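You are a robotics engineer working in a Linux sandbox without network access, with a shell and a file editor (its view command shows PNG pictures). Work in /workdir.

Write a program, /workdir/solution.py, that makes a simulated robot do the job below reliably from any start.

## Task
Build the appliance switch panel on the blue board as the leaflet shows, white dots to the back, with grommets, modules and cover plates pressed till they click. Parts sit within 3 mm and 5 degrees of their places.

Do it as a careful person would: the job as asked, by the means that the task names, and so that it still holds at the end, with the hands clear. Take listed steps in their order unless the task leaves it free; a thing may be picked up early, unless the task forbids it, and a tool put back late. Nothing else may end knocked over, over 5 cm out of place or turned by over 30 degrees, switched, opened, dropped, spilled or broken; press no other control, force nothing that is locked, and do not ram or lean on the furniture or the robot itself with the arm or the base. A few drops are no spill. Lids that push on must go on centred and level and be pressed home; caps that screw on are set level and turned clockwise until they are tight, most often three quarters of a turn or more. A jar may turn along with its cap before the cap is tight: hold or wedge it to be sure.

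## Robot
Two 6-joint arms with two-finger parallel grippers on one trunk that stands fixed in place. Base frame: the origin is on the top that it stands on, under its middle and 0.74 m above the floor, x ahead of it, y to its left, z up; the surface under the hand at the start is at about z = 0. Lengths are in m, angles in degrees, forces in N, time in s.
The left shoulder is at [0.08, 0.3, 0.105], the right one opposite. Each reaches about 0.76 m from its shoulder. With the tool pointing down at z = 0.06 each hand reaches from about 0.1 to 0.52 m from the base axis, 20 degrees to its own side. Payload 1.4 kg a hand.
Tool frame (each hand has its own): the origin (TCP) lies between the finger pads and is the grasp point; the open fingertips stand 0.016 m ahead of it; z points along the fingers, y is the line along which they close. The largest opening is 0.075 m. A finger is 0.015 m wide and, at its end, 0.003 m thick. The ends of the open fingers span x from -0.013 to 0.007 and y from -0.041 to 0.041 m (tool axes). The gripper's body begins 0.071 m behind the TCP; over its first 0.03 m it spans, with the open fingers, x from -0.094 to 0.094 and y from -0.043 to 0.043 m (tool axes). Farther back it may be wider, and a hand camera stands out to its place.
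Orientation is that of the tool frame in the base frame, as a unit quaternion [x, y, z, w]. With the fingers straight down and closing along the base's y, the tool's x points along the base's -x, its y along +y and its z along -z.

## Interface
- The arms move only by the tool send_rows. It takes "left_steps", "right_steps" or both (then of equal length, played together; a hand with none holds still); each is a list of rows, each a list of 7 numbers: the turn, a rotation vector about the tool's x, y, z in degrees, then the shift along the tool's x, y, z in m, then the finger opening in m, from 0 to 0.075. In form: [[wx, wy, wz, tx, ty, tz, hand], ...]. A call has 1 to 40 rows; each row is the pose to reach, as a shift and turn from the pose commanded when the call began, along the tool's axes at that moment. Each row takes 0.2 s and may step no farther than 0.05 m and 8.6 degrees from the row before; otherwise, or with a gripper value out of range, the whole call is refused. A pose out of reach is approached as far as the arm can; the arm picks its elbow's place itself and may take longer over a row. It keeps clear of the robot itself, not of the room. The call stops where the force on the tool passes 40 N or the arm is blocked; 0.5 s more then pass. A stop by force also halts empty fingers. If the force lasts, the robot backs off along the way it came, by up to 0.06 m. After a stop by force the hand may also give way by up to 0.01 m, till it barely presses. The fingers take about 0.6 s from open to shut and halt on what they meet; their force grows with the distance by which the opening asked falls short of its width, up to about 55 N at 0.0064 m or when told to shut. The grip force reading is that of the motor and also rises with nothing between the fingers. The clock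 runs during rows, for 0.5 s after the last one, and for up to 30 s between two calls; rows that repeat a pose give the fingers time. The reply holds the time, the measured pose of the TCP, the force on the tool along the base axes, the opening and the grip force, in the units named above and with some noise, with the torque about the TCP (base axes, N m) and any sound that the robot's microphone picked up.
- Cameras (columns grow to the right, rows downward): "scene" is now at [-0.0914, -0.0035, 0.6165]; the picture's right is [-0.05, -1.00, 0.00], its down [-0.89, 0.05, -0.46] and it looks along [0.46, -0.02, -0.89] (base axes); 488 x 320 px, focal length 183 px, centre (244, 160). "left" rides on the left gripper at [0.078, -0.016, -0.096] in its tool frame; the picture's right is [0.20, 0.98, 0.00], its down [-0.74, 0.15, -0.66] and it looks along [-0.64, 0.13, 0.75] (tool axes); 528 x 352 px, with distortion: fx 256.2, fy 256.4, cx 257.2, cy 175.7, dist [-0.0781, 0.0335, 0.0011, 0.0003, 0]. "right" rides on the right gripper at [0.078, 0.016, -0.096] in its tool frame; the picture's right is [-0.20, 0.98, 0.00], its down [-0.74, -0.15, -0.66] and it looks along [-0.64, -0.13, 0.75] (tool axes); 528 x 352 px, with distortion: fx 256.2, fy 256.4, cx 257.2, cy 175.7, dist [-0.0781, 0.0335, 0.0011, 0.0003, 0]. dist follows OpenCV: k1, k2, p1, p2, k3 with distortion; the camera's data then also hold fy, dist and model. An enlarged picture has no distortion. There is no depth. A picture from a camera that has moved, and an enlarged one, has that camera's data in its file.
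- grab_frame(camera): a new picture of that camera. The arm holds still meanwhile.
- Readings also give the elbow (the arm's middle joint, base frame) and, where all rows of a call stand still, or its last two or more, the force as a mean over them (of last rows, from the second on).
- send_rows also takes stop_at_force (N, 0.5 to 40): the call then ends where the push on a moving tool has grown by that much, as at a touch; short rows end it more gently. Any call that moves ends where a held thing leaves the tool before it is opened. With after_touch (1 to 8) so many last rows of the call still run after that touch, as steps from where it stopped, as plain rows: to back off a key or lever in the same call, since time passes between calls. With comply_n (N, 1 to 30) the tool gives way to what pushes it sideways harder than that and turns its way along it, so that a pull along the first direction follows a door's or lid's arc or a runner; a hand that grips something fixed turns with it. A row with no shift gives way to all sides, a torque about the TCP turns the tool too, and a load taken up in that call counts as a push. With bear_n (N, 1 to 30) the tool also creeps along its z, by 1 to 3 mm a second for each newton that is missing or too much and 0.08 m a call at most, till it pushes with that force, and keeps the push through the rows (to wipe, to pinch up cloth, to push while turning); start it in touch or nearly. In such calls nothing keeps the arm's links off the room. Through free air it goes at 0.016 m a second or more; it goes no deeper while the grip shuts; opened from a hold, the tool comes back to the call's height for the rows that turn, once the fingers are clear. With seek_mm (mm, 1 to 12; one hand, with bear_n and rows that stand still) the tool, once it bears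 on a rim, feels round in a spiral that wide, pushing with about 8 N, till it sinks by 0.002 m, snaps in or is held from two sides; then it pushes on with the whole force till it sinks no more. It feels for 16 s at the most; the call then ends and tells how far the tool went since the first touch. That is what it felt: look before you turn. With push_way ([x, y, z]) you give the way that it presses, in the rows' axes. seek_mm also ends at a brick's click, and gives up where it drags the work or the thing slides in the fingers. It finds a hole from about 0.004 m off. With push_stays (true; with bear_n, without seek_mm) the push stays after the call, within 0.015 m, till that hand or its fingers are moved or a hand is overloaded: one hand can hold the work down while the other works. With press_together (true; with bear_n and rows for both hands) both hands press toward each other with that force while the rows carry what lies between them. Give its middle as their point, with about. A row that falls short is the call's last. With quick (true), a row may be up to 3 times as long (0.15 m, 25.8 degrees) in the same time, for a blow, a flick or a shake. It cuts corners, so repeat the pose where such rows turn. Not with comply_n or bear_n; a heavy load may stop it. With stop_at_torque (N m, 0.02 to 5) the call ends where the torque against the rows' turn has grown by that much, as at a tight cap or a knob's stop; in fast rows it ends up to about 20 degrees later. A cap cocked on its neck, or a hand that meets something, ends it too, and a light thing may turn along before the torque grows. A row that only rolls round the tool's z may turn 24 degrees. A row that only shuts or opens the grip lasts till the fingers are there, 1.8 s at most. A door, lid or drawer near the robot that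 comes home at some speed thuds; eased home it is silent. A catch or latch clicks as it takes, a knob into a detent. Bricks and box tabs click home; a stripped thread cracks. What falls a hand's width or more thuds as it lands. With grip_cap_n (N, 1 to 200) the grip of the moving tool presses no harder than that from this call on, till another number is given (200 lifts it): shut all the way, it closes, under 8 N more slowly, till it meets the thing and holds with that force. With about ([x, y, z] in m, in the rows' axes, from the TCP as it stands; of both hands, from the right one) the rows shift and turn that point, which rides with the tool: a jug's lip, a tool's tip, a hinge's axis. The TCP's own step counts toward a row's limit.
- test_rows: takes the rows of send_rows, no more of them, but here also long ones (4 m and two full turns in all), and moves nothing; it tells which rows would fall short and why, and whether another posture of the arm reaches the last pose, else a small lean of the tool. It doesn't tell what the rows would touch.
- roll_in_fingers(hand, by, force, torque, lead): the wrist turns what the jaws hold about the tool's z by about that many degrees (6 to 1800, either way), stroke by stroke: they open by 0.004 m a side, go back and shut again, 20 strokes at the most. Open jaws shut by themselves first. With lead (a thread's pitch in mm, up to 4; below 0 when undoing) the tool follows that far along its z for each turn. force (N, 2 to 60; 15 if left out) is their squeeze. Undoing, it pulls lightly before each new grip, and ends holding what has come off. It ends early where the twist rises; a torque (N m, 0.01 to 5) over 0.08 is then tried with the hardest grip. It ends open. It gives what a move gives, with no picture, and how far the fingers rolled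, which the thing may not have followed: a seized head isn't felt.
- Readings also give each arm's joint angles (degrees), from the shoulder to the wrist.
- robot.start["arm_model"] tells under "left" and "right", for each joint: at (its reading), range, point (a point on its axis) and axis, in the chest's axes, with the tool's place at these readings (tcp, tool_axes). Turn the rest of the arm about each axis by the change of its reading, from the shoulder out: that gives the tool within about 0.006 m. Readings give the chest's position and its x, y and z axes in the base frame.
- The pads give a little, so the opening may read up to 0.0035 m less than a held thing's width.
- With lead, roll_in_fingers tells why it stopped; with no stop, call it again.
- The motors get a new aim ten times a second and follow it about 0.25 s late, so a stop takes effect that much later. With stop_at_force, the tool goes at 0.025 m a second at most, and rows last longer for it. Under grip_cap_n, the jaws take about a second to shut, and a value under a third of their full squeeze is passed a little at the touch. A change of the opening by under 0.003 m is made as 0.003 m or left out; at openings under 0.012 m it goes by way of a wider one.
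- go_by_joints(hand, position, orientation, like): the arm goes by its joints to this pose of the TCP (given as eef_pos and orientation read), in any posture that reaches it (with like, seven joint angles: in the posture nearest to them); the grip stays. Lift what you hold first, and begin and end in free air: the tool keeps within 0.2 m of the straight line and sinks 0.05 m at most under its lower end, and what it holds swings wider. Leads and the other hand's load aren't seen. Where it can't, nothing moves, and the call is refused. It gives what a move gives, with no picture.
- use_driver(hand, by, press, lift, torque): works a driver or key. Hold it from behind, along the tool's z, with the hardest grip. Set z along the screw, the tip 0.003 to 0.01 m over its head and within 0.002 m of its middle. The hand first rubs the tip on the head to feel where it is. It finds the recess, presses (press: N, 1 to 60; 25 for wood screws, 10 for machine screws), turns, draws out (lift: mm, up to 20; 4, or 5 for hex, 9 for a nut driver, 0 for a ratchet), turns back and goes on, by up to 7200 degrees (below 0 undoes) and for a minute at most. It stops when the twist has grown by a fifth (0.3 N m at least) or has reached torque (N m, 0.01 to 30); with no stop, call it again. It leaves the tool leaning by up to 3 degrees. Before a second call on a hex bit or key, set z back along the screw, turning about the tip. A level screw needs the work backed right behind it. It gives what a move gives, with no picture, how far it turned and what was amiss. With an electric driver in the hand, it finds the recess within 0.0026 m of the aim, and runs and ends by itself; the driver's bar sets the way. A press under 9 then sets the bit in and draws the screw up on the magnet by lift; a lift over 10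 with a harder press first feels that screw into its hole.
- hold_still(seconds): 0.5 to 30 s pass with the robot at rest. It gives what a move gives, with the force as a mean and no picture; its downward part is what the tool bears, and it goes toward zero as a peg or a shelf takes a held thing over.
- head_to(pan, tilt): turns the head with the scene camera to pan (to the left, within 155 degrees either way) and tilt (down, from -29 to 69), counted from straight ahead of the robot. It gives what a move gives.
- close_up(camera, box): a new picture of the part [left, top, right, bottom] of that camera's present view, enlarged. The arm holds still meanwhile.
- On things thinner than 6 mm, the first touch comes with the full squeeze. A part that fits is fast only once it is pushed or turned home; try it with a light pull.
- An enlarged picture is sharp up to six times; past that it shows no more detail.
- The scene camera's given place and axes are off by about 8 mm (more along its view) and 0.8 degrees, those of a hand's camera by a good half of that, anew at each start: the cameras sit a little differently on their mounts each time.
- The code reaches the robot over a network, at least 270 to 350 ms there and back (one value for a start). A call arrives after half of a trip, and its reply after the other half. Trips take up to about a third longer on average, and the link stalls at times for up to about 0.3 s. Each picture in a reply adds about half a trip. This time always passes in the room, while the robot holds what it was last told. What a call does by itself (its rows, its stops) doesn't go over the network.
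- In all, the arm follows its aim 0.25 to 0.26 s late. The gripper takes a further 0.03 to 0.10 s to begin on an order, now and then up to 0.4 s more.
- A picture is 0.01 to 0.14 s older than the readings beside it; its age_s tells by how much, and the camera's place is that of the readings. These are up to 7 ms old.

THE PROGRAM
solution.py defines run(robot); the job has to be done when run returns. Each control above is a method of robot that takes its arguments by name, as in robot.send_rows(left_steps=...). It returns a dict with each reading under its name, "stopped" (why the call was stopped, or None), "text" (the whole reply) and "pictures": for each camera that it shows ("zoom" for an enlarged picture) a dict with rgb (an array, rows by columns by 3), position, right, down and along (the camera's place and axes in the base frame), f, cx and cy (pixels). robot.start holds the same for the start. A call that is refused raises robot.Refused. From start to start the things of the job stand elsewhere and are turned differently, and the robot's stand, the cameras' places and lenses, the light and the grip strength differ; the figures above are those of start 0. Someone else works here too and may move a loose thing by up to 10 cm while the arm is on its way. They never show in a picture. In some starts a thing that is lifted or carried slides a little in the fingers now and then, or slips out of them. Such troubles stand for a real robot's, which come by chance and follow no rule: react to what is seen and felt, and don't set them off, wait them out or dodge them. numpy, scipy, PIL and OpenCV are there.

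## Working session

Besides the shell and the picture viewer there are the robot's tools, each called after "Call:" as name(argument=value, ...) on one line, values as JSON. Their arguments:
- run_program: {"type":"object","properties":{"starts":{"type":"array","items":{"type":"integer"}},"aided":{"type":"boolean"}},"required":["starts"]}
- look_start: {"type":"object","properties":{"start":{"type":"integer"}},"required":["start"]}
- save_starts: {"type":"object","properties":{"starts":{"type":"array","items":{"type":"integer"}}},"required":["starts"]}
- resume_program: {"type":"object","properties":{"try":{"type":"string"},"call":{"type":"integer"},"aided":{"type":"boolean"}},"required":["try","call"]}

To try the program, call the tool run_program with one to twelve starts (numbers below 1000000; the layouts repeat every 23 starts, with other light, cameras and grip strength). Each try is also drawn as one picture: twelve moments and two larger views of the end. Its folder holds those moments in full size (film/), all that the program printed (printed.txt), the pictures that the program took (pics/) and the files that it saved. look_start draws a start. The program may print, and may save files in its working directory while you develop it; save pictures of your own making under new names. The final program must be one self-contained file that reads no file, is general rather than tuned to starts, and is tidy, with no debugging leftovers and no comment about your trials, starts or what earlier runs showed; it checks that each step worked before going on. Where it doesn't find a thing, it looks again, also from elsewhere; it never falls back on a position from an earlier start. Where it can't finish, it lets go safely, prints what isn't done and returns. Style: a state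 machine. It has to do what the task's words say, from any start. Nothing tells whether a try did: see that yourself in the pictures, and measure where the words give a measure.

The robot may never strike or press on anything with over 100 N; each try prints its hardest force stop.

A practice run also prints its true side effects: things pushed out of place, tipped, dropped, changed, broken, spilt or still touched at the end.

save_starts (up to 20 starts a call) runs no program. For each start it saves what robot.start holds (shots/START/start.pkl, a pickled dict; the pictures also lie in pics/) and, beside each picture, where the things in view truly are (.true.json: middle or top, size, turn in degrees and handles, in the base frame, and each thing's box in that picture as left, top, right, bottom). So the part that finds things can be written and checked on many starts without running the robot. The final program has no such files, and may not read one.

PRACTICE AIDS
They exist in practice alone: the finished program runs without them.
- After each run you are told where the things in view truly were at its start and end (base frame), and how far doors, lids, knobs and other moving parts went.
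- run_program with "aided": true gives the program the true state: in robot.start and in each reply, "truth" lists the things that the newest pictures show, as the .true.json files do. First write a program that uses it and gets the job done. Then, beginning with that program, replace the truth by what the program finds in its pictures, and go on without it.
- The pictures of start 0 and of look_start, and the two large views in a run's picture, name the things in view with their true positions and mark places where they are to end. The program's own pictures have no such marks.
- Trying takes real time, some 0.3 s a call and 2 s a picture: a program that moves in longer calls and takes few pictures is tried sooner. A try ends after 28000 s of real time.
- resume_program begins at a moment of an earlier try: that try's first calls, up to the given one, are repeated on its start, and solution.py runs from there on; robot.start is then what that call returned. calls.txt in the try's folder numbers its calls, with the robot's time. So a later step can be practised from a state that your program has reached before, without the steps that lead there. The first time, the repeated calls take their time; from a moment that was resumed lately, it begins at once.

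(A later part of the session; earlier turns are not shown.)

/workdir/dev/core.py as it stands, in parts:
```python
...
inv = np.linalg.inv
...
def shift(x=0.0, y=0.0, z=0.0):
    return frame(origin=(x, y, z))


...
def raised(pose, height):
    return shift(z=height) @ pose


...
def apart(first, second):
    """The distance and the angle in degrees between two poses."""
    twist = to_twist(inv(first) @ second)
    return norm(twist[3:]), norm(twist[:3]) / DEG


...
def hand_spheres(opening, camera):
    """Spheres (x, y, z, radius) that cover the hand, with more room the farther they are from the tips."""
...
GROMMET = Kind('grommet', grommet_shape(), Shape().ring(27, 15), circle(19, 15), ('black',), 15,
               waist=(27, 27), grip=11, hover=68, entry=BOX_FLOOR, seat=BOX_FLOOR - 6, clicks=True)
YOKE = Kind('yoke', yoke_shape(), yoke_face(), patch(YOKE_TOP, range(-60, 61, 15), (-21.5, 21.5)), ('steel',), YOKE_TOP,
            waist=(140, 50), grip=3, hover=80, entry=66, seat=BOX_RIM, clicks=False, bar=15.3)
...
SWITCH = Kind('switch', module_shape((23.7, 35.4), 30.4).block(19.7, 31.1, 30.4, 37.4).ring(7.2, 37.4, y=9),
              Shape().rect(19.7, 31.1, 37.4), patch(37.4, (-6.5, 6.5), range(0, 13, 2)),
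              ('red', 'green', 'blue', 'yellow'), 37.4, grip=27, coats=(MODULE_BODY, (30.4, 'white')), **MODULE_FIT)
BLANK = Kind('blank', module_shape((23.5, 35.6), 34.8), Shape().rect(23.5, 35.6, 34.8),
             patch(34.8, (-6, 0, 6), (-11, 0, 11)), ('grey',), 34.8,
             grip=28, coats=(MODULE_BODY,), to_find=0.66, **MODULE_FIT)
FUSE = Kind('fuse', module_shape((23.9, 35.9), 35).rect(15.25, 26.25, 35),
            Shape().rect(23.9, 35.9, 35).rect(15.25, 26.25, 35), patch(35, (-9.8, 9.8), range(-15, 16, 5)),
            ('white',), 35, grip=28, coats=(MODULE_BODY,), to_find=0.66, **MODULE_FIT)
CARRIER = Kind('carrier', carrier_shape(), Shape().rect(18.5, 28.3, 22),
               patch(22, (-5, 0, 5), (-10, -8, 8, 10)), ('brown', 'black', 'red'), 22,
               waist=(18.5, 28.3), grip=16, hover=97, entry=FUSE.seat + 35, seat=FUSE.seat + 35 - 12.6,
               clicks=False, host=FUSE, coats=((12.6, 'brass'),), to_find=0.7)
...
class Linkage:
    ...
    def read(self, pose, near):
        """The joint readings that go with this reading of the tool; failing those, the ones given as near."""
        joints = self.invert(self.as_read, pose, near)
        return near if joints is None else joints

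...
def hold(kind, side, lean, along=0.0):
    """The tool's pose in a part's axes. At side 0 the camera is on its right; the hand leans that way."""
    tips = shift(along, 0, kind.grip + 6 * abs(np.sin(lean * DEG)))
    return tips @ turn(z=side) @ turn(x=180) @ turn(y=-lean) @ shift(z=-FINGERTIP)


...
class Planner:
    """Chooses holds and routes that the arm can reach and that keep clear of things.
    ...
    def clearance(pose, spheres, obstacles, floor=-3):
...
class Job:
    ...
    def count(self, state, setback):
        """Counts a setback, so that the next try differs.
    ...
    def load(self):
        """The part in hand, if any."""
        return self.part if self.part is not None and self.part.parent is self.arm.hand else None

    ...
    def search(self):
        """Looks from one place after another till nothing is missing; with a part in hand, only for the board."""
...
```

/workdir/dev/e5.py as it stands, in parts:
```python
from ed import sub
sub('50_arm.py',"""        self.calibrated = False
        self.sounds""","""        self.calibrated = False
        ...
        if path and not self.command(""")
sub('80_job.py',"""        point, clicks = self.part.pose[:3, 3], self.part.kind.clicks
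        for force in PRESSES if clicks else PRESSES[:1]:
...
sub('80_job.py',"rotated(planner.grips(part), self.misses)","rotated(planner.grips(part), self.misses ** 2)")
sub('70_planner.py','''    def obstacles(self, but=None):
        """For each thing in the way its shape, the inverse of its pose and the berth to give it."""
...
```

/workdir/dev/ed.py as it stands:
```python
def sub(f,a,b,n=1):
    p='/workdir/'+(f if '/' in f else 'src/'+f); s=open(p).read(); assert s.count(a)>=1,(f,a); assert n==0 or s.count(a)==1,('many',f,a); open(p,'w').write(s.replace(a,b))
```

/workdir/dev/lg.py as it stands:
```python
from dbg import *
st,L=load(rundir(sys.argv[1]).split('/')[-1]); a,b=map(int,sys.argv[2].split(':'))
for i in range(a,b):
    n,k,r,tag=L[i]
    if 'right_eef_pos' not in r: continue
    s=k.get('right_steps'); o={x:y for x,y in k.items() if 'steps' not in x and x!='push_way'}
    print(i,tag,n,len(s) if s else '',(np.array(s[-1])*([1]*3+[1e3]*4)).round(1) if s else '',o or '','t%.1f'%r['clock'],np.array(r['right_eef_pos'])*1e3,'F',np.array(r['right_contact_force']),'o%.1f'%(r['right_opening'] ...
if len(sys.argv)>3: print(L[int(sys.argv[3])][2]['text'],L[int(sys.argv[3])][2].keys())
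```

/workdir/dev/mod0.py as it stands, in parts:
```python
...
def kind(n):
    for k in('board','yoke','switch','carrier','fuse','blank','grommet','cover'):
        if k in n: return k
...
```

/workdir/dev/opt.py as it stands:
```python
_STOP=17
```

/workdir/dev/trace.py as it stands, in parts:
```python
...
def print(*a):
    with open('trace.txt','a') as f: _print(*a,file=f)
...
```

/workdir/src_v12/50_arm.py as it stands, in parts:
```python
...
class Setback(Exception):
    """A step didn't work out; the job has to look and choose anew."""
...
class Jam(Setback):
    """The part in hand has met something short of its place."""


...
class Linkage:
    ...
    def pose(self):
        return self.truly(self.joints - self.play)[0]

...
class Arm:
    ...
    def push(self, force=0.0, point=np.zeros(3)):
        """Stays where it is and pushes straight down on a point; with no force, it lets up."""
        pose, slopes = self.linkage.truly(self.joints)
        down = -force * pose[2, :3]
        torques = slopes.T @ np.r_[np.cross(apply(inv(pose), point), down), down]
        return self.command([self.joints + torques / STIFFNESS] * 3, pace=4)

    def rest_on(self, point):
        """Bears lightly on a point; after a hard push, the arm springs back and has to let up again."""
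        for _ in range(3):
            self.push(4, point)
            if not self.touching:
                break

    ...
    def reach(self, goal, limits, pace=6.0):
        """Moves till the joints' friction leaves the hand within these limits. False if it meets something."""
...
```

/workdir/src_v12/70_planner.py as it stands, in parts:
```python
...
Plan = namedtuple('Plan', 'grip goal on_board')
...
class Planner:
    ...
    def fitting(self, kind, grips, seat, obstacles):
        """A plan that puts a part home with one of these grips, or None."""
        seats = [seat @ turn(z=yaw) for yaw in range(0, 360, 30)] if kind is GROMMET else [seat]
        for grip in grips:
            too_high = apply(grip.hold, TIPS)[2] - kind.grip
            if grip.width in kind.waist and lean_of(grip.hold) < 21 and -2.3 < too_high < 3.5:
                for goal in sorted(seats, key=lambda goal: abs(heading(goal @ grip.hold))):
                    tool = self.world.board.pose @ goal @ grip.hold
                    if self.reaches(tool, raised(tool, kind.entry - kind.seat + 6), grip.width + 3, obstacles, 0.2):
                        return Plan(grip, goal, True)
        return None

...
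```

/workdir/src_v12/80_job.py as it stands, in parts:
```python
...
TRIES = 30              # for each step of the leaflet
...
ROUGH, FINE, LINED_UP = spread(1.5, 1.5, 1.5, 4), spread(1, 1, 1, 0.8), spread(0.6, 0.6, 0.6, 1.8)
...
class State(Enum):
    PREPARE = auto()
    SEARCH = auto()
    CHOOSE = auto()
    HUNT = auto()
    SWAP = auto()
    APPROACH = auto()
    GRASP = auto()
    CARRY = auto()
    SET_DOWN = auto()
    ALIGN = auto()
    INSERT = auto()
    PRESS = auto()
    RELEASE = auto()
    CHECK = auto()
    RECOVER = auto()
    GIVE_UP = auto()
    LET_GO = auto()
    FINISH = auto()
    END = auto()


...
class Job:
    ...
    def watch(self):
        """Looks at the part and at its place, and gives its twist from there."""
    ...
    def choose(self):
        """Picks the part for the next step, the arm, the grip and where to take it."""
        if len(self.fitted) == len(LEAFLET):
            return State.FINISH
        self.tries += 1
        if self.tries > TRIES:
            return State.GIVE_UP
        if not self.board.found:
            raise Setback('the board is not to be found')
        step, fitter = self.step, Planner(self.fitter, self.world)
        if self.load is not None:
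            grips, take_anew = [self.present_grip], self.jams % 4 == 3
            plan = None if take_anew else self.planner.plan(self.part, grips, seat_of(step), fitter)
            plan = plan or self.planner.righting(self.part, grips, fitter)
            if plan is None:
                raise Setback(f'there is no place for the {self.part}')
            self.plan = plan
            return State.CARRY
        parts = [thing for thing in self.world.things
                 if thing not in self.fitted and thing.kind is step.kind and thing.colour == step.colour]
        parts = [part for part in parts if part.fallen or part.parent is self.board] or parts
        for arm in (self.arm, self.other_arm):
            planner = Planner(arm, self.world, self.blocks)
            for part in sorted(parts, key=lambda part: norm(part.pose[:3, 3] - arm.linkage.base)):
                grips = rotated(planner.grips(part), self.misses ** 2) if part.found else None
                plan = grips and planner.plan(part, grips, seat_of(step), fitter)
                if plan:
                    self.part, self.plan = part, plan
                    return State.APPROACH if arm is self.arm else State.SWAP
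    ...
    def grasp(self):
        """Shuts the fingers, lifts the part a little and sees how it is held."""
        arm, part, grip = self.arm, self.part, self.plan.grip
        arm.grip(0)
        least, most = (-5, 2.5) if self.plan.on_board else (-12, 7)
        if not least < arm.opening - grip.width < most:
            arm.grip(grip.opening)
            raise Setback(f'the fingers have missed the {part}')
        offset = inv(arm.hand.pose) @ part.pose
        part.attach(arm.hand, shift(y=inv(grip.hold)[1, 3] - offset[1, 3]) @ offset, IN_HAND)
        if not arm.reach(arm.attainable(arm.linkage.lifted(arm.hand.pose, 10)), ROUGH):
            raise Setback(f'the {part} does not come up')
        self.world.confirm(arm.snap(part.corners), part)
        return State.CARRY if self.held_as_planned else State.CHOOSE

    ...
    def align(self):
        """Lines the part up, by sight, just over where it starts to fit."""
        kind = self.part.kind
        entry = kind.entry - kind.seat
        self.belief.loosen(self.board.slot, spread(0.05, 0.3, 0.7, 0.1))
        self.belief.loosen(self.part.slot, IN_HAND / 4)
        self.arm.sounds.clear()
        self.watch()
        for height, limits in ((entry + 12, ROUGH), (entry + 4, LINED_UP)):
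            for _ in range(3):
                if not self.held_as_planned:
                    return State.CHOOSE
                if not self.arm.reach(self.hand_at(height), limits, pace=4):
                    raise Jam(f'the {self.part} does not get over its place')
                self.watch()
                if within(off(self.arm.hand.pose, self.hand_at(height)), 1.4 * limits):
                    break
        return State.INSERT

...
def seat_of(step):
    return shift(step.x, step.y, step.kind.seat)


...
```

```bash
cd /workdir/dev; export OMP_NUM_THREADS=1; python3 - <<'E'
import glob,re,collections
T=collections.defaultdict(list)
for d in sorted(glob.glob('/workdir/runs/0[345]*_start*')):
    if int(d.split('/')[-1][:3])<34: continue
    try: L=open(d+'/trace.txt').read().split('\n')
    except: continue
    cur=None
    for l in L:
        m=re.search(r'\] approach (\w+) (\w+) at .* side (-?\d+) lean (\d+)(.*)',l)
        if m: cur=(m[2],int(m[4]),int(m[3])); continue
        if cur is None: continue
        m=re.search(r'\] release F \[(\d+)\]',l)
        k=('module' if cur[0] in('switch','fuse','blank') else cur[0],cur[1]//3*3)
        if m: T[k].append(int(m[1]))
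        elif 'does not click' in l: T[k].append('N')
        elif 'has jammed' in l: T[k].append('J')
import numpy as np
for k,v in sorted(T.items()):
    f=[x for x in v if not isinstance(x,str)]
    print(k,len(v),'noclick',v.count('N'),'jam',v.count('J'),'F',np.percentile(f,[5,50,95,100]) if f else '')
E
sed -n 1,200p /workdir/src/20_shapes.py | grep -n "def module_shape" -A 14; grep -n "def hand_shape" -B12 -A40 /workdir/src/20_shapes.py
```

```text
('carrier', 0) 218 noclick 0 jam 12 F [ 4.  5.  7. 19.]
('carrier', 6) 6 noclick 0 jam 0 F [4.   5.   6.75 7.  ]
('carrier', 9) 69 noclick 0 jam 1 F [ 3.35  5.    6.65 12.  ]
('carrier', 18) 38 noclick 0 jam 3 F [4.  5.  6.3 7. ]
('cover', 0) 22 noclick 0 jam 4 F [14.85 19.5  25.15 26.  ]
('cover', 6) 108 noclick 1 jam 13 F [11.65 19.   24.   27.  ]
('cover', 9) 51 noclick 0 jam 9 F [12.05 19.5  27.95 32.  ]
('cover', 18) 69 noclick 2 jam 15 F [ 7.55 16.   20.   23.  ]
('grommet', 0) 229 noclick 0 jam 5 F [12.   20.   27.85 30.  ]
('grommet', 6) 1 noclick 0 jam 0 F [17. 17. 17. 17.]
('grommet', 9) 4 noclick 0 jam 0 F [19.3  22.   23.85 24.  ]
('module', 0) 794 noclick 1 jam 23 F [15.45 22.   28.   32.  ]
('module', 6) 20 noclick 0 jam 0 F [14.95 21.5  27.2  31.  ]
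('module', 9) 51 noclick 2 jam 0 F [16. 22. 28. 29.]
('module', 18) 6 noclick 0 jam 0 F [18.25 22.5  27.   28.  ]
('yoke', 0) 145 noclick 0 jam 0 F [4. 5. 7. 7.]
('yoke', 6) 60 noclick 0 jam 0 F [4. 5. 6. 7.]
('yoke', 9) 25 noclick 0 jam 3 F [4. 5. 6. 6.]
('yoke', 18) 1 noclick 0 jam 0 F [5. 5. 5. 5.]
124:def module_shape(head, top):
125-    shape = Shape().block(23.55, 34.6, 2.5, FLANGE_LOW).block(26.7, 42.1, FLANGE_LOW, FLANGE_TOP)
126-    return shape.rect(20.5, 31.6, 0).box(20.5, 31.6, 0, 2.5).block(*head, FLANGE_TOP, top)
127-
128-
129-def grommet_shape():
130-    shape = Shape().ring(27, 15).ring(27, 6).ring(11.2, 15).ring(17.1, 0).ring(10, 0)
131-    return shape.solid(circle(26.8, 6), circle(26.8, 15)).solid(circle(17, 0), circle(18.3, 2), circle(18.3, 6))
132-
133-
134-def carrier_shape():
135-    shape = Shape().block(13.9, 24.5, 1.7, 12.6).rect(11, 21.5, 0).box(11, 21.5, 0, 1.7)
136-    return shape.block(18.5, 28.3, 12.6, 22)
137-
138-
157-    return Shape().add(sheet, leaning).solid(face, foot)
158-
159-
160-POST = Shape().solid(circle(84, 0), circle(84, 700))        # of the robot's head
161-ARM_FOOT = Shape().solid(circle(84, 0), circle(84, 130)).box(72, 200, 0, 6)
162-NEXT_BENCH = Shape().box(900, 400, 0, 135, x=300, y=-730)       # with the things on it; y counts from the board
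163-FINGERTIP = 16.0
164-TIPS, WRIST = np.array([0, 0, FINGERTIP]), np.array([-43, 0, -165])
165-FINGER_SECTIONS = ((FINGERTIP, -5.8, 3.0), (-10.6, -27.5, 7.6), (-66, -78, 31.0))     # z, far x, thickness
166-
167-
168-@cache
169:def hand_shape(opening):
170-    """The fingers at this opening and the gripper's body, in the tool's axes."""
171-    shape = Shape()
172-    for side in (-1, 1):
173-        rings = [np.array([(x, side * (opening / 2 + y), z) for x in (6.2, far) for y in (0, thick)])
174-                 for z, far, thick in FINGER_SECTIONS]
175-        shape.solid(rings[0], rings[1]).solid(rings[1], rings[2])
176-        tip, knee, root = rings
177-        shape.path(knee[1] + 0.4 * (root[1] - knee[1]), knee[1], tip[1], tip[0], tip[2],
178-                   knee[2] + 0.3 * (root[2] - knee[2]))
179-    return shape.box(100, 104, -105, -69, x=-35)
180-
181-
182-def hand_spheres(opening, camera):
183-    """Spheres (x, y, z, radius) that cover the hand, with more room the farther they are from the tips."""
184-    depth, far, thick = np.array(FINGER_SECTIONS)[::-1].T
185-    spheres = []
186-    for z in (15, 11, 6, 0, -5, -11, -17, -24, -33, -44, -55, -66):
187-        for x in np.linspace(6, np.interp(z, depth, far), 5):
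188-            spheres += [(x, side * (opening / 2 + y), z, np.interp(z, (-66, -24, 15), (7, 1.5, 1)))
189-                        for side in (-1, 1) for y in (0, np.interp(z, depth, thick))]
190-    spheres += [(x, y, -85, 22) for x in np.linspace(-72, 0, 4) for y in np.linspace(-45, 45, 5)]
191-    spheres += [(-43, 0, z, 40) for z in (-120, -150, -185)]
192-    cube = apply(camera, np.array([0, 0, -18]))
193-    spheres += [(*cube, 27)] + [(*point, 12) for point in np.linspace(cube, (0, 0, -118), 5)]
194-    return np.array(spheres)
```

```bash
cd /workdir/dev; cat sh.py | head -20; ls -la pics | head; ls -la /workdir/pics 2>/dev/null | head
```

```text
"""sh.py run cols scale [tags or indices or a:b] -> pics/m.png"""
import sys,pickle,glob,numpy as np,cv2
from PIL import Image
def rundir(d): return sorted(glob.glob('/workdir/runs/*'))[-1] if d=='last' else sorted(glob.glob('/workdir/runs/'+(d.replace(':','_start') if ':' in d else d if '_' in d else d+'_*')))[-1]
class Lazy(dict):
    def __missing__(s,k):
        assert k=='rgb'; return np.array(Image.open(s['file']))[...,:3]
def load(d):
    d=rundir(d); st,L=pickle.load(open(d+'/log.pkl','rb')); Z=[r for n,k,r,t in L if n=='close_up']
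    fs=sorted(glob.glob(d+'/pics/*zoom.png'),key=lambda f:int(f.split('/')[-1].split('_')[0]))
    for r,f in zip(Z[::-1],fs[::-1]): r['pictures']['zoom']=Lazy(r['pictures']['zoom'],file=f)
    return st,L
def mont(ims,cols,k=1,out='m'):
    w,h=int(528*k),int(352*k); M=np.zeros((h*((len(ims)+cols-1)//cols),w*cols,3),np.uint8)
    for i,m in enumerate(ims): M[i//cols*h:][:h,i%cols*w:][:,:w]=cv2.resize(m,(w,h),interpolation=cv2.INTER_AREA if m.shape[1]>w else cv2.INTER_CUBIC)
    Image.fromarray(M).save(f'/workdir/pics/{out}.png')
if __name__=='__main__':
    st,L=load(sys.argv[1]); sel=sys.argv[4:]; ims=[]
    for i,(n,k,r,tag) in enumerate(L):
        if n=='close_up' and(tag in sel or str(i) in sel or any(':' in s and int(s.split(':')[0])<=i<int(s.split(':')[1]) for s in sel)):
total 6784
drwxr-xr-x  2 agent agent    4096 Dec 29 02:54 .
drwxr-xr-x 21 agent agent    4096 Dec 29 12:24 ..
-rw-r--r--  1 agent agent  276642 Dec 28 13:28 a.png
-rw-r--r--  1 agent agent  883717 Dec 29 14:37 m.png
-rw-r--r--  1 agent agent 1834027 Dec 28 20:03 m0.png
-rw-r--r--  1 agent agent 1749000 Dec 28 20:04 m1.png
-rw-r--r--  1 agent agent 2183338 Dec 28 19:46 m2.pngls: cannot access 'pics': No such file or directory
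```

View /workdir/pics/m.png

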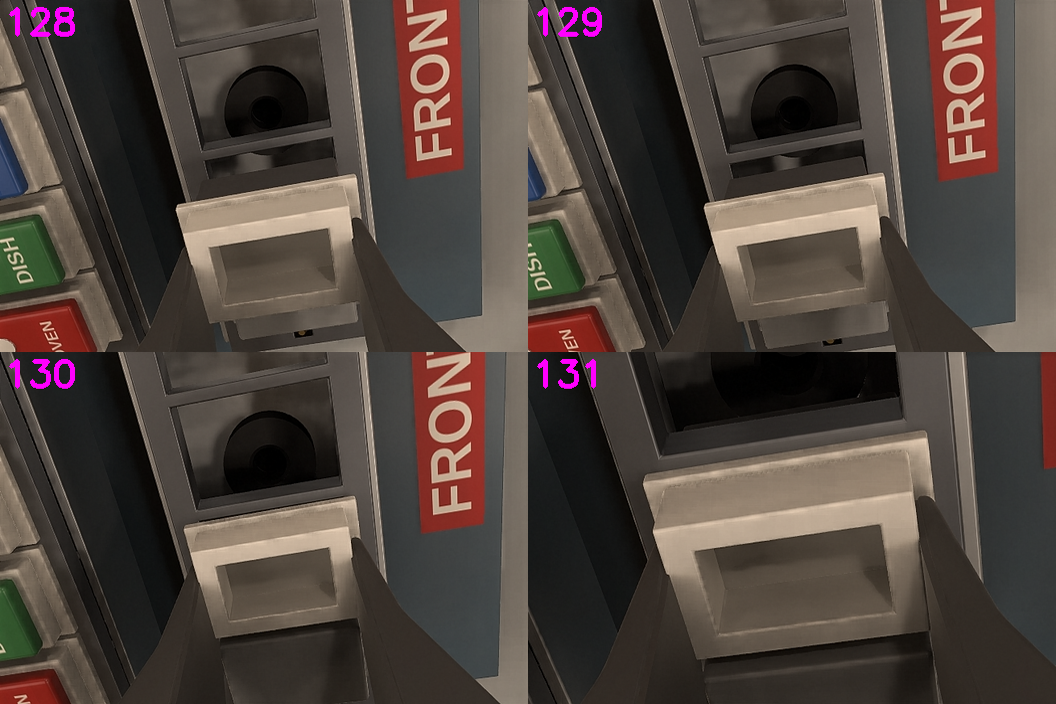

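```bash
cd /workdir/dev; export OMP_NUM_THREADS=1; grep -l "does not come up" /workdir/runs/0[345]*/trace.txt /workdir/runs/0[345]*/printed.txt | while read f; do echo $f $(grep -c "does not come up" $f) $(grep "does not come up" $f | head -1); done; python3 - <<'E'
import glob,pickle,collections
import numpy as np
C=collections.Counter(); pulls=[]
for f in sorted(glob.glob('/workdir/runs/*/log.pkl')):
    if int(f.split('/')[-2][:3])<34: continue
    st,L=pickle.load(open(f,'rb'))
    for i,(n,k,r,tag) in enumerate(L):
        if r.get('heard'): C[n]+=1
        if r.get('heard') and tag!='press' and 'thud' not in r['heard'] or 'pop' in str(r.get('heard')): print(f.split('/')[-2],i,tag,r['heard'])
        if 'right_contact_force' in r and n=='send_rows' and r['right_contact_force'][2]<-5: pulls.append((f.split('/')[-2],i,tag,r['right_contact_force'][2]))
print(C); print(len(pulls)); print(collections.Counter(p[2] for p in pulls)); print([p for p in pulls if p[2] in('grasp','carry','recover','release','press')][:60])
E
```

```text
/workdir/runs/033_start55/trace.txt 1 GRASP: the grey blank does not come up
034_start58 755 insert snap
034_start60 324 press pop
036_start118 815 insert snap
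038_start132 875 insert snap
048_start207 1411 insert snap
Counter({'send_rows': 1282})
12
Counter({'release': 11, 'insert': 1})
[('034_start64', 325, 'release', -7.1), ('034_start72', 650, 'release', -7.7), ('035_start102', 311, 'release', -7.3), ('035_start102', 713, 'release', -7.7), ('035_start107', 299, 'release', -8.1), ('035_start109', 367, 'release', -6.2), ('035_start109', 452, 'release', -10.6), ('036_start117', 696, 'release', -11.0), ('036_start117', 697, 'release', -11.3), ('036_start117', 698, 'release', -11.9), ('036_start119', 276, 'release', -5.2)]
```

```bash
cd /workdir/dev; export OMP_NUM_THREADS=1; awk '/\[289 /,/\[4[0-9][0-9] /' /workdir/runs/034_start60/trace.txt | cut -c1-200 | head -60; python3 lg.py 034:60 312:336 | cut -c1-170; grep -h "pop" /workdir/runs/0[23]*/trace.txt | head
```

```text
[289 t464] check 
[289 t464] choose 
[289 t464] approach green switch at [ 288. -287.   -0.] side 0 lean 0
[299 t480] grasp 
[302 t484] carry open 35.2 in hand [-0.26  0.36  0.15  0.75  0.06  0.4 ]
[305 t490] align 
     305 [-0.13 -0.27 -0.24 -3.3  -7.35 34.27] F [1.4 1.3 1.3] [0.87 0.92 0.78]
     308 [-0.03  0.    0.11  0.5   0.61 32.28] F [ 1.3  0.7 -0.8] [0.87 0.91 0.76]
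     310 [-0.13  0.14  0.14  0.08  0.23 25.13] F [0.7 0.4 0. ] [0.87 0.92 0.77]
[311 t498] insert 
     320 [ 1.51 -2.72 -0.16  1.36  0.69  0.94] F [ 0.4  1.9 10.1] [0.82 0.87 0.75]
[321 t514] press 
   >> 324 heard: pop
   >> 328 stopped in row 4 (right hand): the force on the tool passed its limit at 40 N (the readings are from after the stop); the commanded pose is now the measured one
PRESS: the green switch does not click
[330 t534] recover 
[331 t536] search 
   missing []
[331 t536] choose 
[331 t536] carry open 35.2 in hand [0. 0. 0. 0. 0. 0.]
[334 t541] align 
     334 [-6.08  4.01  0.04 -5.02 -4.64 36.92] F [-1.6  0.5 -0.5] [0.65 0.41 0.63]
[335 t541] choose 
[335 t541] carry open 35.2 in hand [0. 0. 0. 0. 0. 0.]
[338 t546] align 
     338 [-0.57  2.28 -0.02 -5.87 -1.97 35.23] F [1.4 1.  2.7] [0.66 0.36 0.75]
     340 [ 1.34  1.16  0.6  -0.02 -3.22 33.95] F [1.1 0.1 0.8] [0.7  0.46 0.77]
     344 [-0.38 -0.65 -0.4   2.42 -0.26 32.36] F [ 0.3 -1.3  0.8] [0.68 0.42 0.75]
ALIGN: the green switch does not get over its place
[347 t559] recover 
[348 t561] search 
   missing []
[348 t561] choose 
[348 t561] carry open 35.2 in hand [0. 0. 0. 0. 0. 0.]
[351 t564] align 
     351 [-0.56  2.17 -0.31 -3.93 -2.06 35.98] F [0.1 0.5 1.3] [0.64 0.42 0.77]
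     353 [ 0.19  0.17 -0.08  0.7  -1.41 32.6 ] F [1.4 1.1 2.1] [0.65 0.41 0.76]
ALIGN: the green switch does not get over its place
[358 t575] recover 
[359 t577] search 
   missing []
[359 t577] choose 
[359 t577] carry open 35.2 in hand [0. 0. 0. 0. 0. 0.]
[362 t581] align 
     362 [-0.68  2.01 -0.02 -3.06 -2.62 36.02] F [3.2 1.  2.8] [0.67 0.45 0.77]
     365 [ 0.37 -0.3  -0.19  1.53 -1.19 32.29] F [0.9 0.  1.9] [0.62 0.4  0.75]
ALIGN: the green switch does not get over its place
[370 t593] recover 
[371 t595] search 
   missing []
[371 t595] choose 
[371 t595] carry open 35.2 in hand [0. 0. 0. 0. 0. 0.]
[374 t599] align 
     374 [-0.54  2.23  0.14 -4.18 -2.75 36.22] F [2.5 1.3 1.9] [0.61 0.46 0.76]
     376 [-0.11  0.36 -0.38  0.58 -1.15 32.9 ] F [ 0.7 -0.5  0.2] [0.59 0.35 0.74]
ALIGN: the green switch does not get over its place
[382 t611] recover 
[383 t613] search 
   missing []
[383 t613] choose 
312 insert send_rows 3 [ 0.1 -0.1 -0.   0.2 -0.3  5.1  0. ]  t502.8 [ 361.5 -122.7   98.2] F [-0.3 -0.6  0.6] o35.2 g 59.8 
313 insert send_rows 4 [ 0.  -0.1  0.   0.6  0.   6.4  0. ]  t504.4 [ 362.  -122.7   92.5] F [ 0.  -0.3 -0.3] o35.2 g 60.3 
314 insert send_rows 3 [ 0.  -0.1  0.1  0.8  0.5  0.6  0. ]  t505.9 [ 361.2 -123.2   89.4] F [0.3 0.  0.6] o35.2 g 59.9 
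315 insert send_rows 3 [ 0.2  0.1  0.   0.4 -0.3 -2.4  0. ]  t507.4 [ 361.3 -123.7   89.6] F [ 1.1  0.6 -0.6] o35.2 g 59.9 
316 insert send_rows 3 [ 0.   0.1  0.1 -0.1 -0.2 -2.2  0. ]  t508.9 [ 361.1 -123.5   91. ] F [-0.6  0.1 -1.4] o35.2 g 60.0 
317 insert send_rows 3 [-0.   0.  -0.1 -0.3 -0.3  4.9  0. ]  t510.5 [ 361.6 -123.    90.5] F [ 0.2 -0.3 -0.2] o35.2 g 60.3 
318 insert send_rows 3 [-0.3  0.1 -0.2 -0.1  0.4  4.4  0. ]  t511.9 [ 362.  -123.4   86.9] F [-0.3 -1.2  0.8] o35.2 g 59.4 
319 insert send_rows 8 [-0.9  0.1  0.2  6.2  8.  17.9  0. ]  t514.4 [ 360.9 -123.9   86. ] F [ 0.4  1.9 10.1] o35.2 g 60.6 
321 press send_rows 5 [ 0.8 -1.2 -0.   1.6  4.4  6.8  0. ]  t517.9 [ 359.8 -124.2   86.7] F [ 1.   1.5 14.6] o35.2 g 60.0 
322 press send_rows 5 [ 0.4 -0.9 -0.1  2.8  7.   7.2  0. ]  t519.8 [ 358.8 -124.5   87. ] F [-0.1  2.8 18.1] o35.2 g 59.5 
323 press send_rows 5 [-0.4 -0.5  0.   3.9  8.3  7.5  0. ]  t521.6 [ 357.8 -124.5   86.2] F [ 2.4  2.4 20.9] o35.2 g 60.0 
324 press send_rows 6 [-0.7 -0.3  0.2  4.9  9.9  8.7  0. ]  t523.7 [ 355.3 -125.7   85.3] F [ 0.6  1.5 24.9] o35.2 g 59.6 
325 press send_rows 7 [-1.2  0.3  0.3  7.4 13.1  8.5  0. ]  t526.0 [ 353.4 -126.4   82.3] F [-1.   0.5 25.8] o35.2 g 60.2 
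326 press send_rows 7 [-1.7  0.5  0.3  7.6 13.  10.3  0. ]  t528.3 [ 352.1 -127.1   82.4] F [-0.7  0.7 30.2] o35.2 g 60.1 
327 press send_rows 7 [-1.6  0.5  0.6  8.8 14.   7.9  0. ]  t530.6 [ 350.  -127.7   82.1] F [-2.3  2.  36.1] o35.2 g 60.2 
328 press send_rows 8 [-1.9  0.9  0.2 10.2 16.7  8.6  0. ]  t532.2 [ 354.2 -126.6   93. ] F [-0.3  0.7  3.2] o35.2 g 60.1 stopped in row 4 (right hand): the force on the 
329 press send_rows 6 [-2.6  1.1  0.2  5.6 11.2  6.6  0. ]  t534.3 [ 353.9 -126.2   92.1] F [-0.3  0.   7.9] o35.2 g 59.7 
330 recover send_rows 6 [  2.3  -1.1  -0.2  -5.7 -10.3  -6.4   0. ]  t536.4 [ 354.4 -126.4   92.6] F [-0.1 -1.   5.8] o35.2 g 59.3 
332 carry send_rows 4 [  0.   -0.1   0.2 -13.4 -20.8 -59.6   0. ]  t538.9 [ 351.  -128.3  143.9] F [0.6 0.9 0.1] o35.2 g 59.8 
333 carry send_rows 5 [-16.8  10.8   1.4   3.    0.2  25.5   0. ]  t540.8 [ 358.7 -125.4  121.2] F [-1.6  0.5 -0.5] o35.2 g 59.7 
   >> 800 heard: pop
   >> 294 heard: pop
   >> 776 heard: pop
   >> 821 heard: pop
   >> 859 heard: pop
   >> 913 heard: pop
   >> 952 heard: pop, snap
   >> 149 heard: pop
   >> 324 heard: pop
```

```bash
cd /workdir; cat src/60_world.py; cat src/10_geometry.py
```

```text
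# ---------------------------------------------------------------- world

AREA = np.array([[-10.0, -505.0], [630.0, 415.0]])      # the work place, with y counted from the board
ON_TABLE = spread(0.2, 20, 40, 0.3)
ANYHOW = spread(20, 20, 40, 40)
NUDGED, SLID = spread(0, 6, 5, 0), spread(7, 4, 4, 4)
JOLTED = spread(0.5, 0.5, 1.5, 1.5)         # how far the hand may have moved unknown to its joints


class Thing(Body):
    """The board or a part. It rides on the table, the hand or the board."""

    def __init__(self, belief, kind, colour):
        super().__init__(belief, None, np.eye(4), np.zeros(6))
        self.kind, self.colour = kind, colour
        self.seen = False       # it has a pose, if only an old one
        self.found = False      # it was there at the last look
        self.fallen = False     # it may lie any way up, or on other things

    def __str__(self):
        return f'{self.colour} {self.kind.name}'

    @property
    def corners(self):
        return apply(self.pose, self.kind.shape.corners)

    @property
    def middle(self):
        return apply(self.pose, self.kind.shape.middle)

    @property
    def placed(self):
        """Whether its pose is known, and that of the thing it rides on."""
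        return self.found and (not isinstance(self.parent, Thing) or self.parent.placed)

    @property
    def slack(self):
        """How far it may have moved since the last look."""
        return NUDGED if self.parent is None and not self.fallen else SLID

    def put_down(self, deviations):
        """Takes it as standing on the table, under where it is."""
        self.attach(None, shift(*self.middle[:2]) @ turn(z=heading(self.pose)), deviations)

    def lose(self):
        """Takes it as fallen somewhere near."""
        self.put_down(ON_TABLE)
        self.found, self.fallen = False, True


class World:
    """Finds the things with the arm's camera and keeps track of them."""

    def __init__(self, belief, arm):
        self.belief, self.arm = belief, arm
        self.board = Thing(belief, BOARD, 'slate')
        self.stand = Thing(belief, STAND, 'white')
        self.things = [self.board, self.stand] + [Thing(belief, step.kind, step.colour) for step in LEAFLET]

    @property
    def line(self):
        """The board's y, by which the work place is laid out."""
        return self.board.pose[1, 3]

    @property
    def area(self):
        return AREA + (0, self.line)

    def scene(self, but=None):
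        """All that may hide a thing from the camera."""
        back = inv(self.arm.camera.pose)
        things = [(thing.kind.shape, back @ thing.pose) for thing in self.things
                  if thing.placed and thing is not but and (but is None or thing.parent is not but)]
        return [(hand_shape(round(self.arm.opening)), inv(self.arm.camera.offset)), *things]

    def built(self, thing):
        """A thing's shape with the parts that ride on it."""
        shape = Shape().add(thing.kind.shape, np.eye(4))
        for part in self.things:
            if part.found and part.parent is thing:
                shape.add(part.kind.shape, part.offset)
        return shape

    def fit(self, view, thing, slack=np.zeros(6)):
        pose, _, cov = thing.seen_from(self.arm.camera)
        return view.match(self.built(thing), pose, cov + np.diag(slack ** 2), self.scene(thing))

    def track(self, view, thing, slack):
        """Corrects a thing's pose from a picture. False if it isn't within the slack of where it was."""
        match, wider = self.fit(view, thing), self.fit(view, thing, slack + JOLTED)
        moved = wider.support > match.support + 0.05
        if max(match.support, wider.support * moved) < thing.kind.to_keep:
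            return False
        if moved:
            self.belief.loosen(thing.slot, slack)
            self.belief.loosen(self.arm.hand.slot, JOLTED)
        thing.observe(self.arm.camera, wider if moved else match)
        return True

    def look(self, thing):
        return self.track(self.arm.snap(thing.corners), thing, thing.slack)

    def confirm(self, view, thing):
        """As track; if that fails it takes a second, wider picture, and then gives the thing up as lost."""
        thing.found = self.track(view, thing, thing.slack) or self.track(self.arm.snap(), thing, 2 * thing.slack)
        if not thing.found:
            raise Setback(f'the {thing} is not where it was')

    def review(self, view):
        """Checks that the loose things in this picture are still where they were."""
        for thing in self.things:
            if thing.found and thing.parent is None and not thing.fallen:
                match = self.fit(view, thing)
                if thing is self.stand:
                    thing.found = match.share < 0.25 or match.support > STAND.to_keep
                elif match.share > 0.8 and match.support < 0.6:
                    thing.found = self.look(thing)
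                elif match.share > 0.5 and match.support > 0.6:
                    thing.observe(self.arm.camera, match)

    def discover(self):
        """Looks for the missing things from where the arm stands."""
        view = self.arm.snap()
        self.review(view)
        for kind in KINDS:
            for pose in self.candidates(view, kind) if self.missing(kind) else ():
                if self.missing(kind) and not self.taken(kind, pose):
                    self.identify(kind, pose)
            if self.board.found and not self.stand.found:
                self.find_stand(view)

    def find_stand(self, view):
        """Looks for the leaflet behind the board, so that the hand can keep off it."""
        back, cov = inv(self.arm.camera.pose), np.diag(spread(0.5, 4, 14, 2) ** 2)
        x, y = self.board.pose[:2, 3]
        seeds = [shift(x + ahead, y + aside) @ turn(z=-90)
                 for ahead in range(140, 320, 25) for aside in range(-160, 121, 28)]
        matches = [view.match(STAND.shape, back @ seed, cov, self.scene()) for seed in seeds]
        match = max(matches, key=lambda match: match.support * (match.share > 0.23))
        if match.support > STAND.to_find and match.share > 0.23:
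            self.adopt(self.stand, match)

    def adopt(self, thing, match):
        """Takes a match for a thing that stands on the table."""
        thing.parent, thing.offset = None, self.arm.camera.pose @ match.pose
        thing.put_down(ON_TABLE)
        doubt = np.diag(spread(1, 0.3, 2, 2) ** 2) if thing is self.stand else 0
        thing.observe(self.arm.camera, match._replace(cov=match.cov + doubt))
        thing.seen = thing.found = True

    def reclaim(self, part, lead):
        """Takes a lead for how a fallen part lies; it is no longer fallen if it stands face up on the table."""
        camera = self.arm.camera
        part.attach(None, lead.pose, ANYHOW)
        part.observe(camera, lead.match._replace(cov=lead.match.cov + np.diag(spread(2, 2, 2, 2) ** 2)))
        part.fallen = np.abs(part.corners - part.kind.shape.corners)[:, 2].max() > 6
        if not part.fallen:
            standing = shift(*part.middle[:2]) @ turn(z=heading(part.pose) % 180 - 180)
            self.identify(part.kind, inv(camera.pose) @ standing)
        part.fallen = not part.found
        part.seen = part.found = True

    def missing(self, kind=None):
        """The things that should stand somewhere on the table."""
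        return [thing for thing in self.things
                if not (thing.found or thing.fallen) and (kind is None or thing.kind is kind)]

    def taken(self, kind, pose):
        """Whether something known already explains what the camera shows there."""
        eye = self.arm.camera.pose[:3, 3]
        top = apply(self.arm.camera.pose @ pose, np.array([0, 0, kind.top]))
        for thing in self.things:
            if thing.found and thing.parent is None and thing is not self.stand:
                ray = apply(inv(thing.pose), np.linspace(top, top + 0.1 * (eye - top), 8))
                if (np.abs(ray[:, :2]) < thing.kind.shape.extent + 5).all(1).any():
                    return True
        return False

    def candidates(self, view, kind):
        """The poses at which this picture may show a missing thing of this kind, the likeliest first."""
        scene, missing = self.scene(), self.missing(kind)
        slides = (0, -PITCH, PITCH) if kind is YOKE else (0,)       # a yoke's windows look alike
        matches = [view.match(self.built(missing[0]), pose @ shift(x), spotting_cov(kind, pose), scene)
                   for pose in view.spot(self.arm.camera.pose, kind, self.area)
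                   if not self.taken(kind, pose) and view.tint(kind, pose, scene) in [thing.colour for thing in missing]
                   for x in slides]
        matches = [match for match in matches if match.support > 0.42 and match.share > 0.5]
        return [match.pose for match in sorted(matches, key=lambda match: -match.support)]

    def identify(self, kind, pose):
        """Takes a closer look at what may be a missing thing."""
        arm, scene, cov = self.arm, self.scene(), spotting_cov(kind, pose)
        shape = self.built(self.missing(kind)[0])
        view = arm.snap(apply(arm.camera.pose @ pose, 1.2 * shape.corners))
        match = view.match(shape, pose, cov, scene)
        if kind is SWITCH or kind is CARRIER:
            marks = [view.mark(kind, match.pose @ turn(z=yaw)) for yaw in (0, 180)]
            if max(marks) < 1.25 * min(marks):
                return
            match = view.match(shape, match.pose @ turn(z=180 * np.argmax(marks)), cov / 4, scene)
        if kind is GROMMET and view.match(shape, match.pose @ ON_ITS_HEAD, cov / 4, scene).support > match.support:
            return
        colour, place = view.tint(kind, match.pose, scene), arm.camera.pose @ match.pose
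        things = [thing for thing in self.missing(kind) if thing.colour == colour]
        plain = not kind.shape.small or view.plain(apply(match.pose, kind.patch))
        if things and plain and match.support > kind.to_find and match.share > (0.5 if kind is BOARD else 0.75):
            self.adopt(min(things, key=lambda thing: apart(thing.pose, place)[0]), match)


def spotting_cov(kind, pose):
    """How far a thing may be from where the camera has spotted it: most of all along the line of sight."""
    cov, eye = np.diag(spread(2.5, 4, 1.5 if kind.shape.small else 4, 1.5) ** 2), inv(pose)[:3, 3]
    cov[3:, 3:] += np.outer(eye, eye) * 0.03 ** 2
    return cov
# ---------------------------------------------------------------- geometry

inv = np.linalg.inv
norm = np.linalg.norm


def frame(axes=None, origin=(0, 0, 0)):
    pose = np.eye(4)
    pose[:3, 3] = origin
    if axes is not None:
        pose[:3, :3] = axes
    return pose


def shift(x=0.0, y=0.0, z=0.0):
    return frame(origin=(x, y, z))


def rotation(vector):
    return cv2.Rodrigues(np.asarray(vector, float))[0]


def turn(x=0.0, y=0.0, z=0.0):
    """The pose turned by this rotation vector, in degrees."""
    return frame(rotation(np.radians([x, y, z])))


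def from_twist(twist):
    return frame(rotation(twist[:3]), twist[3:])


def to_twist(pose):
    return np.r_[Rotation.from_matrix(pose[:3, :3]).as_rotvec(), pose[:3, 3]]


def adjoint(pose):
    """Carries a twist from the axes of this pose to the axes it is given in."""
    axes = pose[:3, :3]
    return np.block([[axes, 0 * axes], [np.cross(pose[:3, 3], axes.T).T, axes]])


def apply(pose, points):
    return points @ pose[:3, :3].T + pose[:3, 3]


def raised(pose, height):
    return shift(z=height) @ pose


def heading(pose):
    """The direction of the pose's x axis from above, in degrees."""
    return np.arctan2(pose[1, 0], pose[0, 0]) / DEG


def tilt(pose):
    """The angle of the pose's z axis from the upright, in degrees."""
    return np.arccos(np.clip(pose[2, 2], -1, 1)) / DEG


def facing(way):
    """The least turn that takes the z axis to this direction."""
    return frame(Rotation.align_vectors([way], [(0, 0, 1)])[0].as_matrix())


def apart(first, second):
    """The distance and the angle in degrees between two poses."""
    twist = to_twist(inv(first) @ second)
    return norm(twist[3:]), norm(twist[:3]) / DEG


def off(pose, goal):
    """The twist from the goal to the pose, along the base's axes."""
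    return np.r_[Rotation.from_matrix(pose[:3, :3] @ goal[:3, :3].T).as_rotvec(), pose[:3, 3] - goal[:3, 3]]


def within(twist, limits):
    return (np.abs(twist) < limits).all()


def spread(lean, yaw, across, up):
    """Limits or standard deviations for a twist, from degrees and mm."""
    return np.array([lean * DEG, lean * DEG, yaw * DEG, across, across, up])
```

```bash
cd /workdir/dev; export OMP_NUM_THREADS=1; cat core.py | head -12; cat ed.py; grep -n "FLANGE_LOW\b.*=\|COLUMNS =\|BOX_RIM.*=" ../src/20_shapes.py | head; grep -n "def distance" -A 12 ../src/20_shapes.py; python3 - <<'E'
from core import *
cam=shift(78,16,-96)
for kind,nb,seat in((FUSE,BLANK,0),(FUSE,FUSE,0),(SWITCH,SWITCH,0),(CARRIER,CARRIER,0)):
  for side in (0,180):
    out=[]
    for lean in (0,6,12,18,-10,-20):
        tool=hold(kind,side,lean); ob=[(nb.shape,inv(shift(-28)),0)]
        out.append((lean,[round(float(Planner.clearance(tool@shift(dx),hand_spheres(kind.waist[1]+e,cam),ob,floor=-99)),1) for e,dx in((3,0),(0,0),(0,-2),(0,-3))]))
    print(kind.name,nb.name,side,out)
E
```

```text
"""Builds the appliance switch panel on the blue board.

The hand camera finds the board and the parts by their edges. One Kalman filter
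holds their poses together with the errors of the arm and its camera. A state
machine (Job) takes each part in the leaflet's order, lines it up over its place
by sight, presses it home and checks that it sits. A part that has been moved or
has fallen is looked for anew and, if need be, stood up on the table first.

Lengths are in mm and angles in radians, unless a name or a function says degrees.
A pose is a 4 x 4 matrix; a twist is a rotation vector followed by a shift.
"""
import itertools
def sub(f,a,b,n=1):
    p='/workdir/'+(f if '/' in f else 'src/'+f); s=open(p).read(); assert s.count(a)>=1,(f,a); assert n==0 or s.count(a)==1,('many',f,a); open(p,'w').write(s.replace(a,b))
96:PLATE_TOP, BOX_FLOOR, BOX_RIM = 20.9, 23.7, 55.5
99:YOKE_TOP, FLANGE_LOW, FLANGE_TOP = 8.0, 20.3, 23.0
106:        shape.outline(140, 56, PLATE_TOP, BOX_RIM, y).rect(134.6, 50.6, BOX_RIM, y=y).ring(19.9, BOX_FLOOR, y=y)
107:        shape.walls((140, 56), (134.6, 50.6), PLATE_TOP, BOX_RIM, y).box(140, 56, PLATE_TOP, BOX_FLOOR, y=y)
81:    def distance(self, points):
82-        """About how far each point lies outside the shape."""
83-        return np.min([(points @ planes[:, :3].T + planes[:, 3]).max(1) for _, planes in self.solids], 0)
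84-
85-
86-def rectangle(width, length, z, x=0.0, y=0.0):
87-    return np.array([(x + i * width / 2, y + j * length / 2, z) for i, j in ((-1, -1), (1, -1), (1, 1), (-1, 1))])
88-
89-
90-def circle(diameter, z, x=0.0, y=0.0, count=24):
91-    angle = np.arange(count) * 2 * np.pi / count
92-    radius = diameter / 2 * (1 + (np.pi / count) ** 2 / 3)
93-    return np.c_[x + radius * np.cos(angle), y + radius * np.sin(angle), np.full(count, z)]
fuse blank 0 [(0, [2.1, 2.1, 2.1, 2.1]), (6, [4.1, 4.1, 3.9, 2.9]), (12, [6.0, 6.0, 4.6, 3.6]), (18, [7.3, 7.3, 5.4, 4.5]), (-10, [0.6, 0.6, 0.2, 0.0]), (-20, [0.4, -1.1, -1.1, -1.1])]
fuse blank 180 [(0, [7.6, 7.6, 9.6, 10.6]), (6, [7.6, 7.6, 9.1, 10.1]), (12, [7.2, 7.2, 8.1, 8.8]), (18, [6.3, 6.3, 7.8, 8.2]), (-10, [7.9, 7.9, 9.9, 10.9]), (-20, [9.0, 9.0, 10.2, 11.2])]
fuse fuse 0 [(0, [1.9, 1.9, 1.9, 1.9]), (6, [3.9, 3.9, 3.7, 2.7]), (12, [5.8, 5.8, 4.4, 3.4]), (18, [7.1, 7.1, 5.2, 4.3]), (-10, [0.4, 0.4, 0.0, -0.2]), (-20, [0.2, -1.3, -1.3, -1.3])]
fuse fuse 180 [(0, [7.6, 7.6, 9.6, 10.6]), (6, [7.6, 7.6, 9.1, 10.1]), (12, [7.0, 7.0, 7.9, 8.6]), (18, [6.1, 6.1, 7.6, 8.0]), (-10, [7.9, 7.9, 9.9, 10.9]), (-20, [9.0, 9.0, 10.2, 11.2])]
switch switch 0 [(0, [3.1, 3.1, 1.1, 1.1]), (6, [4.2, 4.2, 2.2, 1.2]), (12, [5.5, 5.5, 3.5, 3.0]), (18, [6.9, 6.9, 4.9, 5.1]), (-10, [2.6, 1.6, 1.1, 1.1]), (-20, [2.2, 1.1, 1.1, 1.1])]
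switch switch 180 [(0, [7.6, 7.6, 9.6, 10.6]), (6, [7.6, 7.6, 9.1, 10.1]), (12, [7.1, 7.1, 8.6, 9.6]), (18, [6.2, 6.2, 8.1, 9.1]), (-10, [7.9, 7.9, 9.9, 10.9]), (-20, [8.4, 8.4, 10.2, 11.2])]
carrier carrier 0 [(0, [3.7, 3.7, 2.9, 2.9]), (6, [4.9, 4.9, 5.1, 5.2]), (12, [6.8, 6.8, 7.1, 6.1]), (18, [8.6, 8.6, 7.9, 7.0]), (-10, [2.2, 2.2, 1.0, 0.8]), (-20, [1.1, 1.1, -0.8, -1.1])]
carrier carrier 180 [(0, [11.6, 11.6, 13.6, 14.5]), (6, [9.9, 9.9, 11.9, 12.9]), (12, [8.5, 8.5, 10.3, 11.3]), (18, [8.0, 8.0, 8.8, 9.8]), (-10, [12.0, 12.0, 14.0, 15.0]), (-20, [12.5, 12.5, 14.3, 15.3])]
```

```bash
cd /workdir/dev; export OMP_NUM_THREADS=1; python3 - <<'E'
from ed import sub
sub('70_planner.py','''if kind is GROMMET else [seat]
        for grip in grips:''','''if kind is GROMMET else [seat]
        room = 1 if kind.host is YOKE else 0.2      # fingers that bear on the next module keep this one from clicking
        for grip in grips:''')
sub('70_planner.py','grip.width + 3, obstacles, 0.2):','grip.width + 3, obstacles, room):')
sub('80_job.py','''    RECOVER = auto()
''','''    RECOVER = auto()
    DRAW_OUT = auto()
''')
sub('80_job.py','''        arm.grip(0)
        least, most''','''        arm.sounds.clear()
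        arm.grip(0)
        least, most''')
sub('80_job.py','''        self.arm.sounds.clear()
        self.watch()''','''        self.watch()''')
sub('80_job.py','''raise Setback(f'the {part} does not come up')''','''raise Jam(f'the {part} does not come up')''')
sub('80_job.py','''    @property
    def host(self):''','''    @property
    def engaged(self):
        """Whether the part in hand is so deep in its place that it may be fast there."""
        return self.load is not None and apart(self.part.pose, self.board.pose @ seat_of(self.step))[0] < 6

    @property
    def host(self):''')
sub('80_job.py','''        if self.tries > TRIES:
            return State.GIVE_UP
        self.arm.push()
        return State.SWAP if self.arm is self.helper and self.load is None else State.SEARCH
''','''        if self.tries > TRIES:
            return State.LET_GO if self.engaged else State.GIVE_UP
        self.arm.push()
        if self.engaged:
            return State.DRAW_OUT
        return State.SWAP if self.arm is self.helper and self.load is None else State.SEARCH

    def draw_out(self):
        """Draws the part out of its place with a light pull. If it clicks after all, or holds fast, it stays."""
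        arm, start = self.arm, self.arm.hand.pose
        if all(not self.clicked and arm.reach(raised(start, rise), FINE, pace=2) for rise in (3, 6, 9, 12)):
            return State.SEARCH
        self.plan = Plan(self.present_grip, seat_of(self.step), True)
        arm.rest_on(self.part.pose[:3, 3])
        return State.RELEASE if self.clicked or self.jams % 2 else State.PRESS
''')
sub('50_arm.py','''"""The part in hand has met something short of its place."""''','''"""The part in hand has met something short of its place, or is stuck."""''')
E
grep -n "self.plan.goal\|plan.goal" ../src/*.py; cat drop2.py | head -30; cat build.py
```

```text
../src/80_job.py:138:        return host.pose @ inv(seat) @ self.plan.goal if self.plan.on_board else self.plan.goal
_DROPS=5
def _meddle(J,robot):
    seed=int(abs(robot.start['right_joint angles'][1])*10+abs(robot.start['head pan, tilt'][0])*100); rng=np.random.default_rng(seed)
    steps={int(rng.choice(g)) for g in ([0,1,2,3],[4,5,6,7],[8,9,10,11],[12,13,14],[15,16])}
    if _RESUME: steps={s for s in steps if s>len(J.fitted)}
    def carry(f=J.carry):
        n=len(J.fitted)
        if n in steps and J.plan.on_board:
            steps.discard(n); a=J.arm; k=J.part.kind
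            up,on=J.planner.route(J.hand_at(k.hover-k.seat),0,J.part); a.travel(up,20); u=rng.uniform(.05,1.0); j0=a.joints
            a.travel([j0+(on[0]-j0)*u],20)
            a.asked=J.plan.grip.width+12; a.send([a.aim]*2+[a.aim@shift(*rng.normal(size=2)*4,0)]); a.grip(0)
            raise Setback('DROP %s'%J.part.middle.round())
        return f()
    J.carry=carry
"""build.py [extra dev files...]: concatenates src/*.py (+ extras) into solution.py; always writes dev/core.py"""
import sys,glob
core='\n\n'.join(open(f).read() for f in sorted(glob.glob('/workdir/src/*.py')))
open('/workdir/dev/core.py','w').write(core)
open('/workdir/solution.py','w').write(core+''.join('\n\n'+open('/workdir/dev/'+f).read() for f in sys.argv[1:]))
```

```bash
cd /workdir/dev; export OMP_NUM_THREADS=1; cat > late.py <<'E'
_STOP=6
def _meddle(J,robot):
    a=J.fitter; held=[]
    def note(reply,f=a.note):
        f(reply); n=len(J.fitted)
        if n in(0,1,4,5) and robot.tag=='press' and a.sounds[-1:]==['snap']: a.sounds.pop(); held[:]=[n]; print('HIDDEN snap')
        if robot.tag=='draw_out' and held==[n] and n!=5: a.sounds.append('snap'); held.clear(); print('LATE snap')
    a.note=note
E
python3 build.py rec.py opt.py trace.py late.py; tail -12 ../solution.py | head -3
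```

```text
    r=f(s,h); print('L%d '%(len(_REC[0].log)-1)+(' '.join('%.2f t%.0f'%(l.score,tilt(l.pose)) for l in r[:3])+' @%d,%d,%d'%tuple(apply(r[0].pose,s.shape.middle)) if r else '-')); return r
Hunt.best=_best
```

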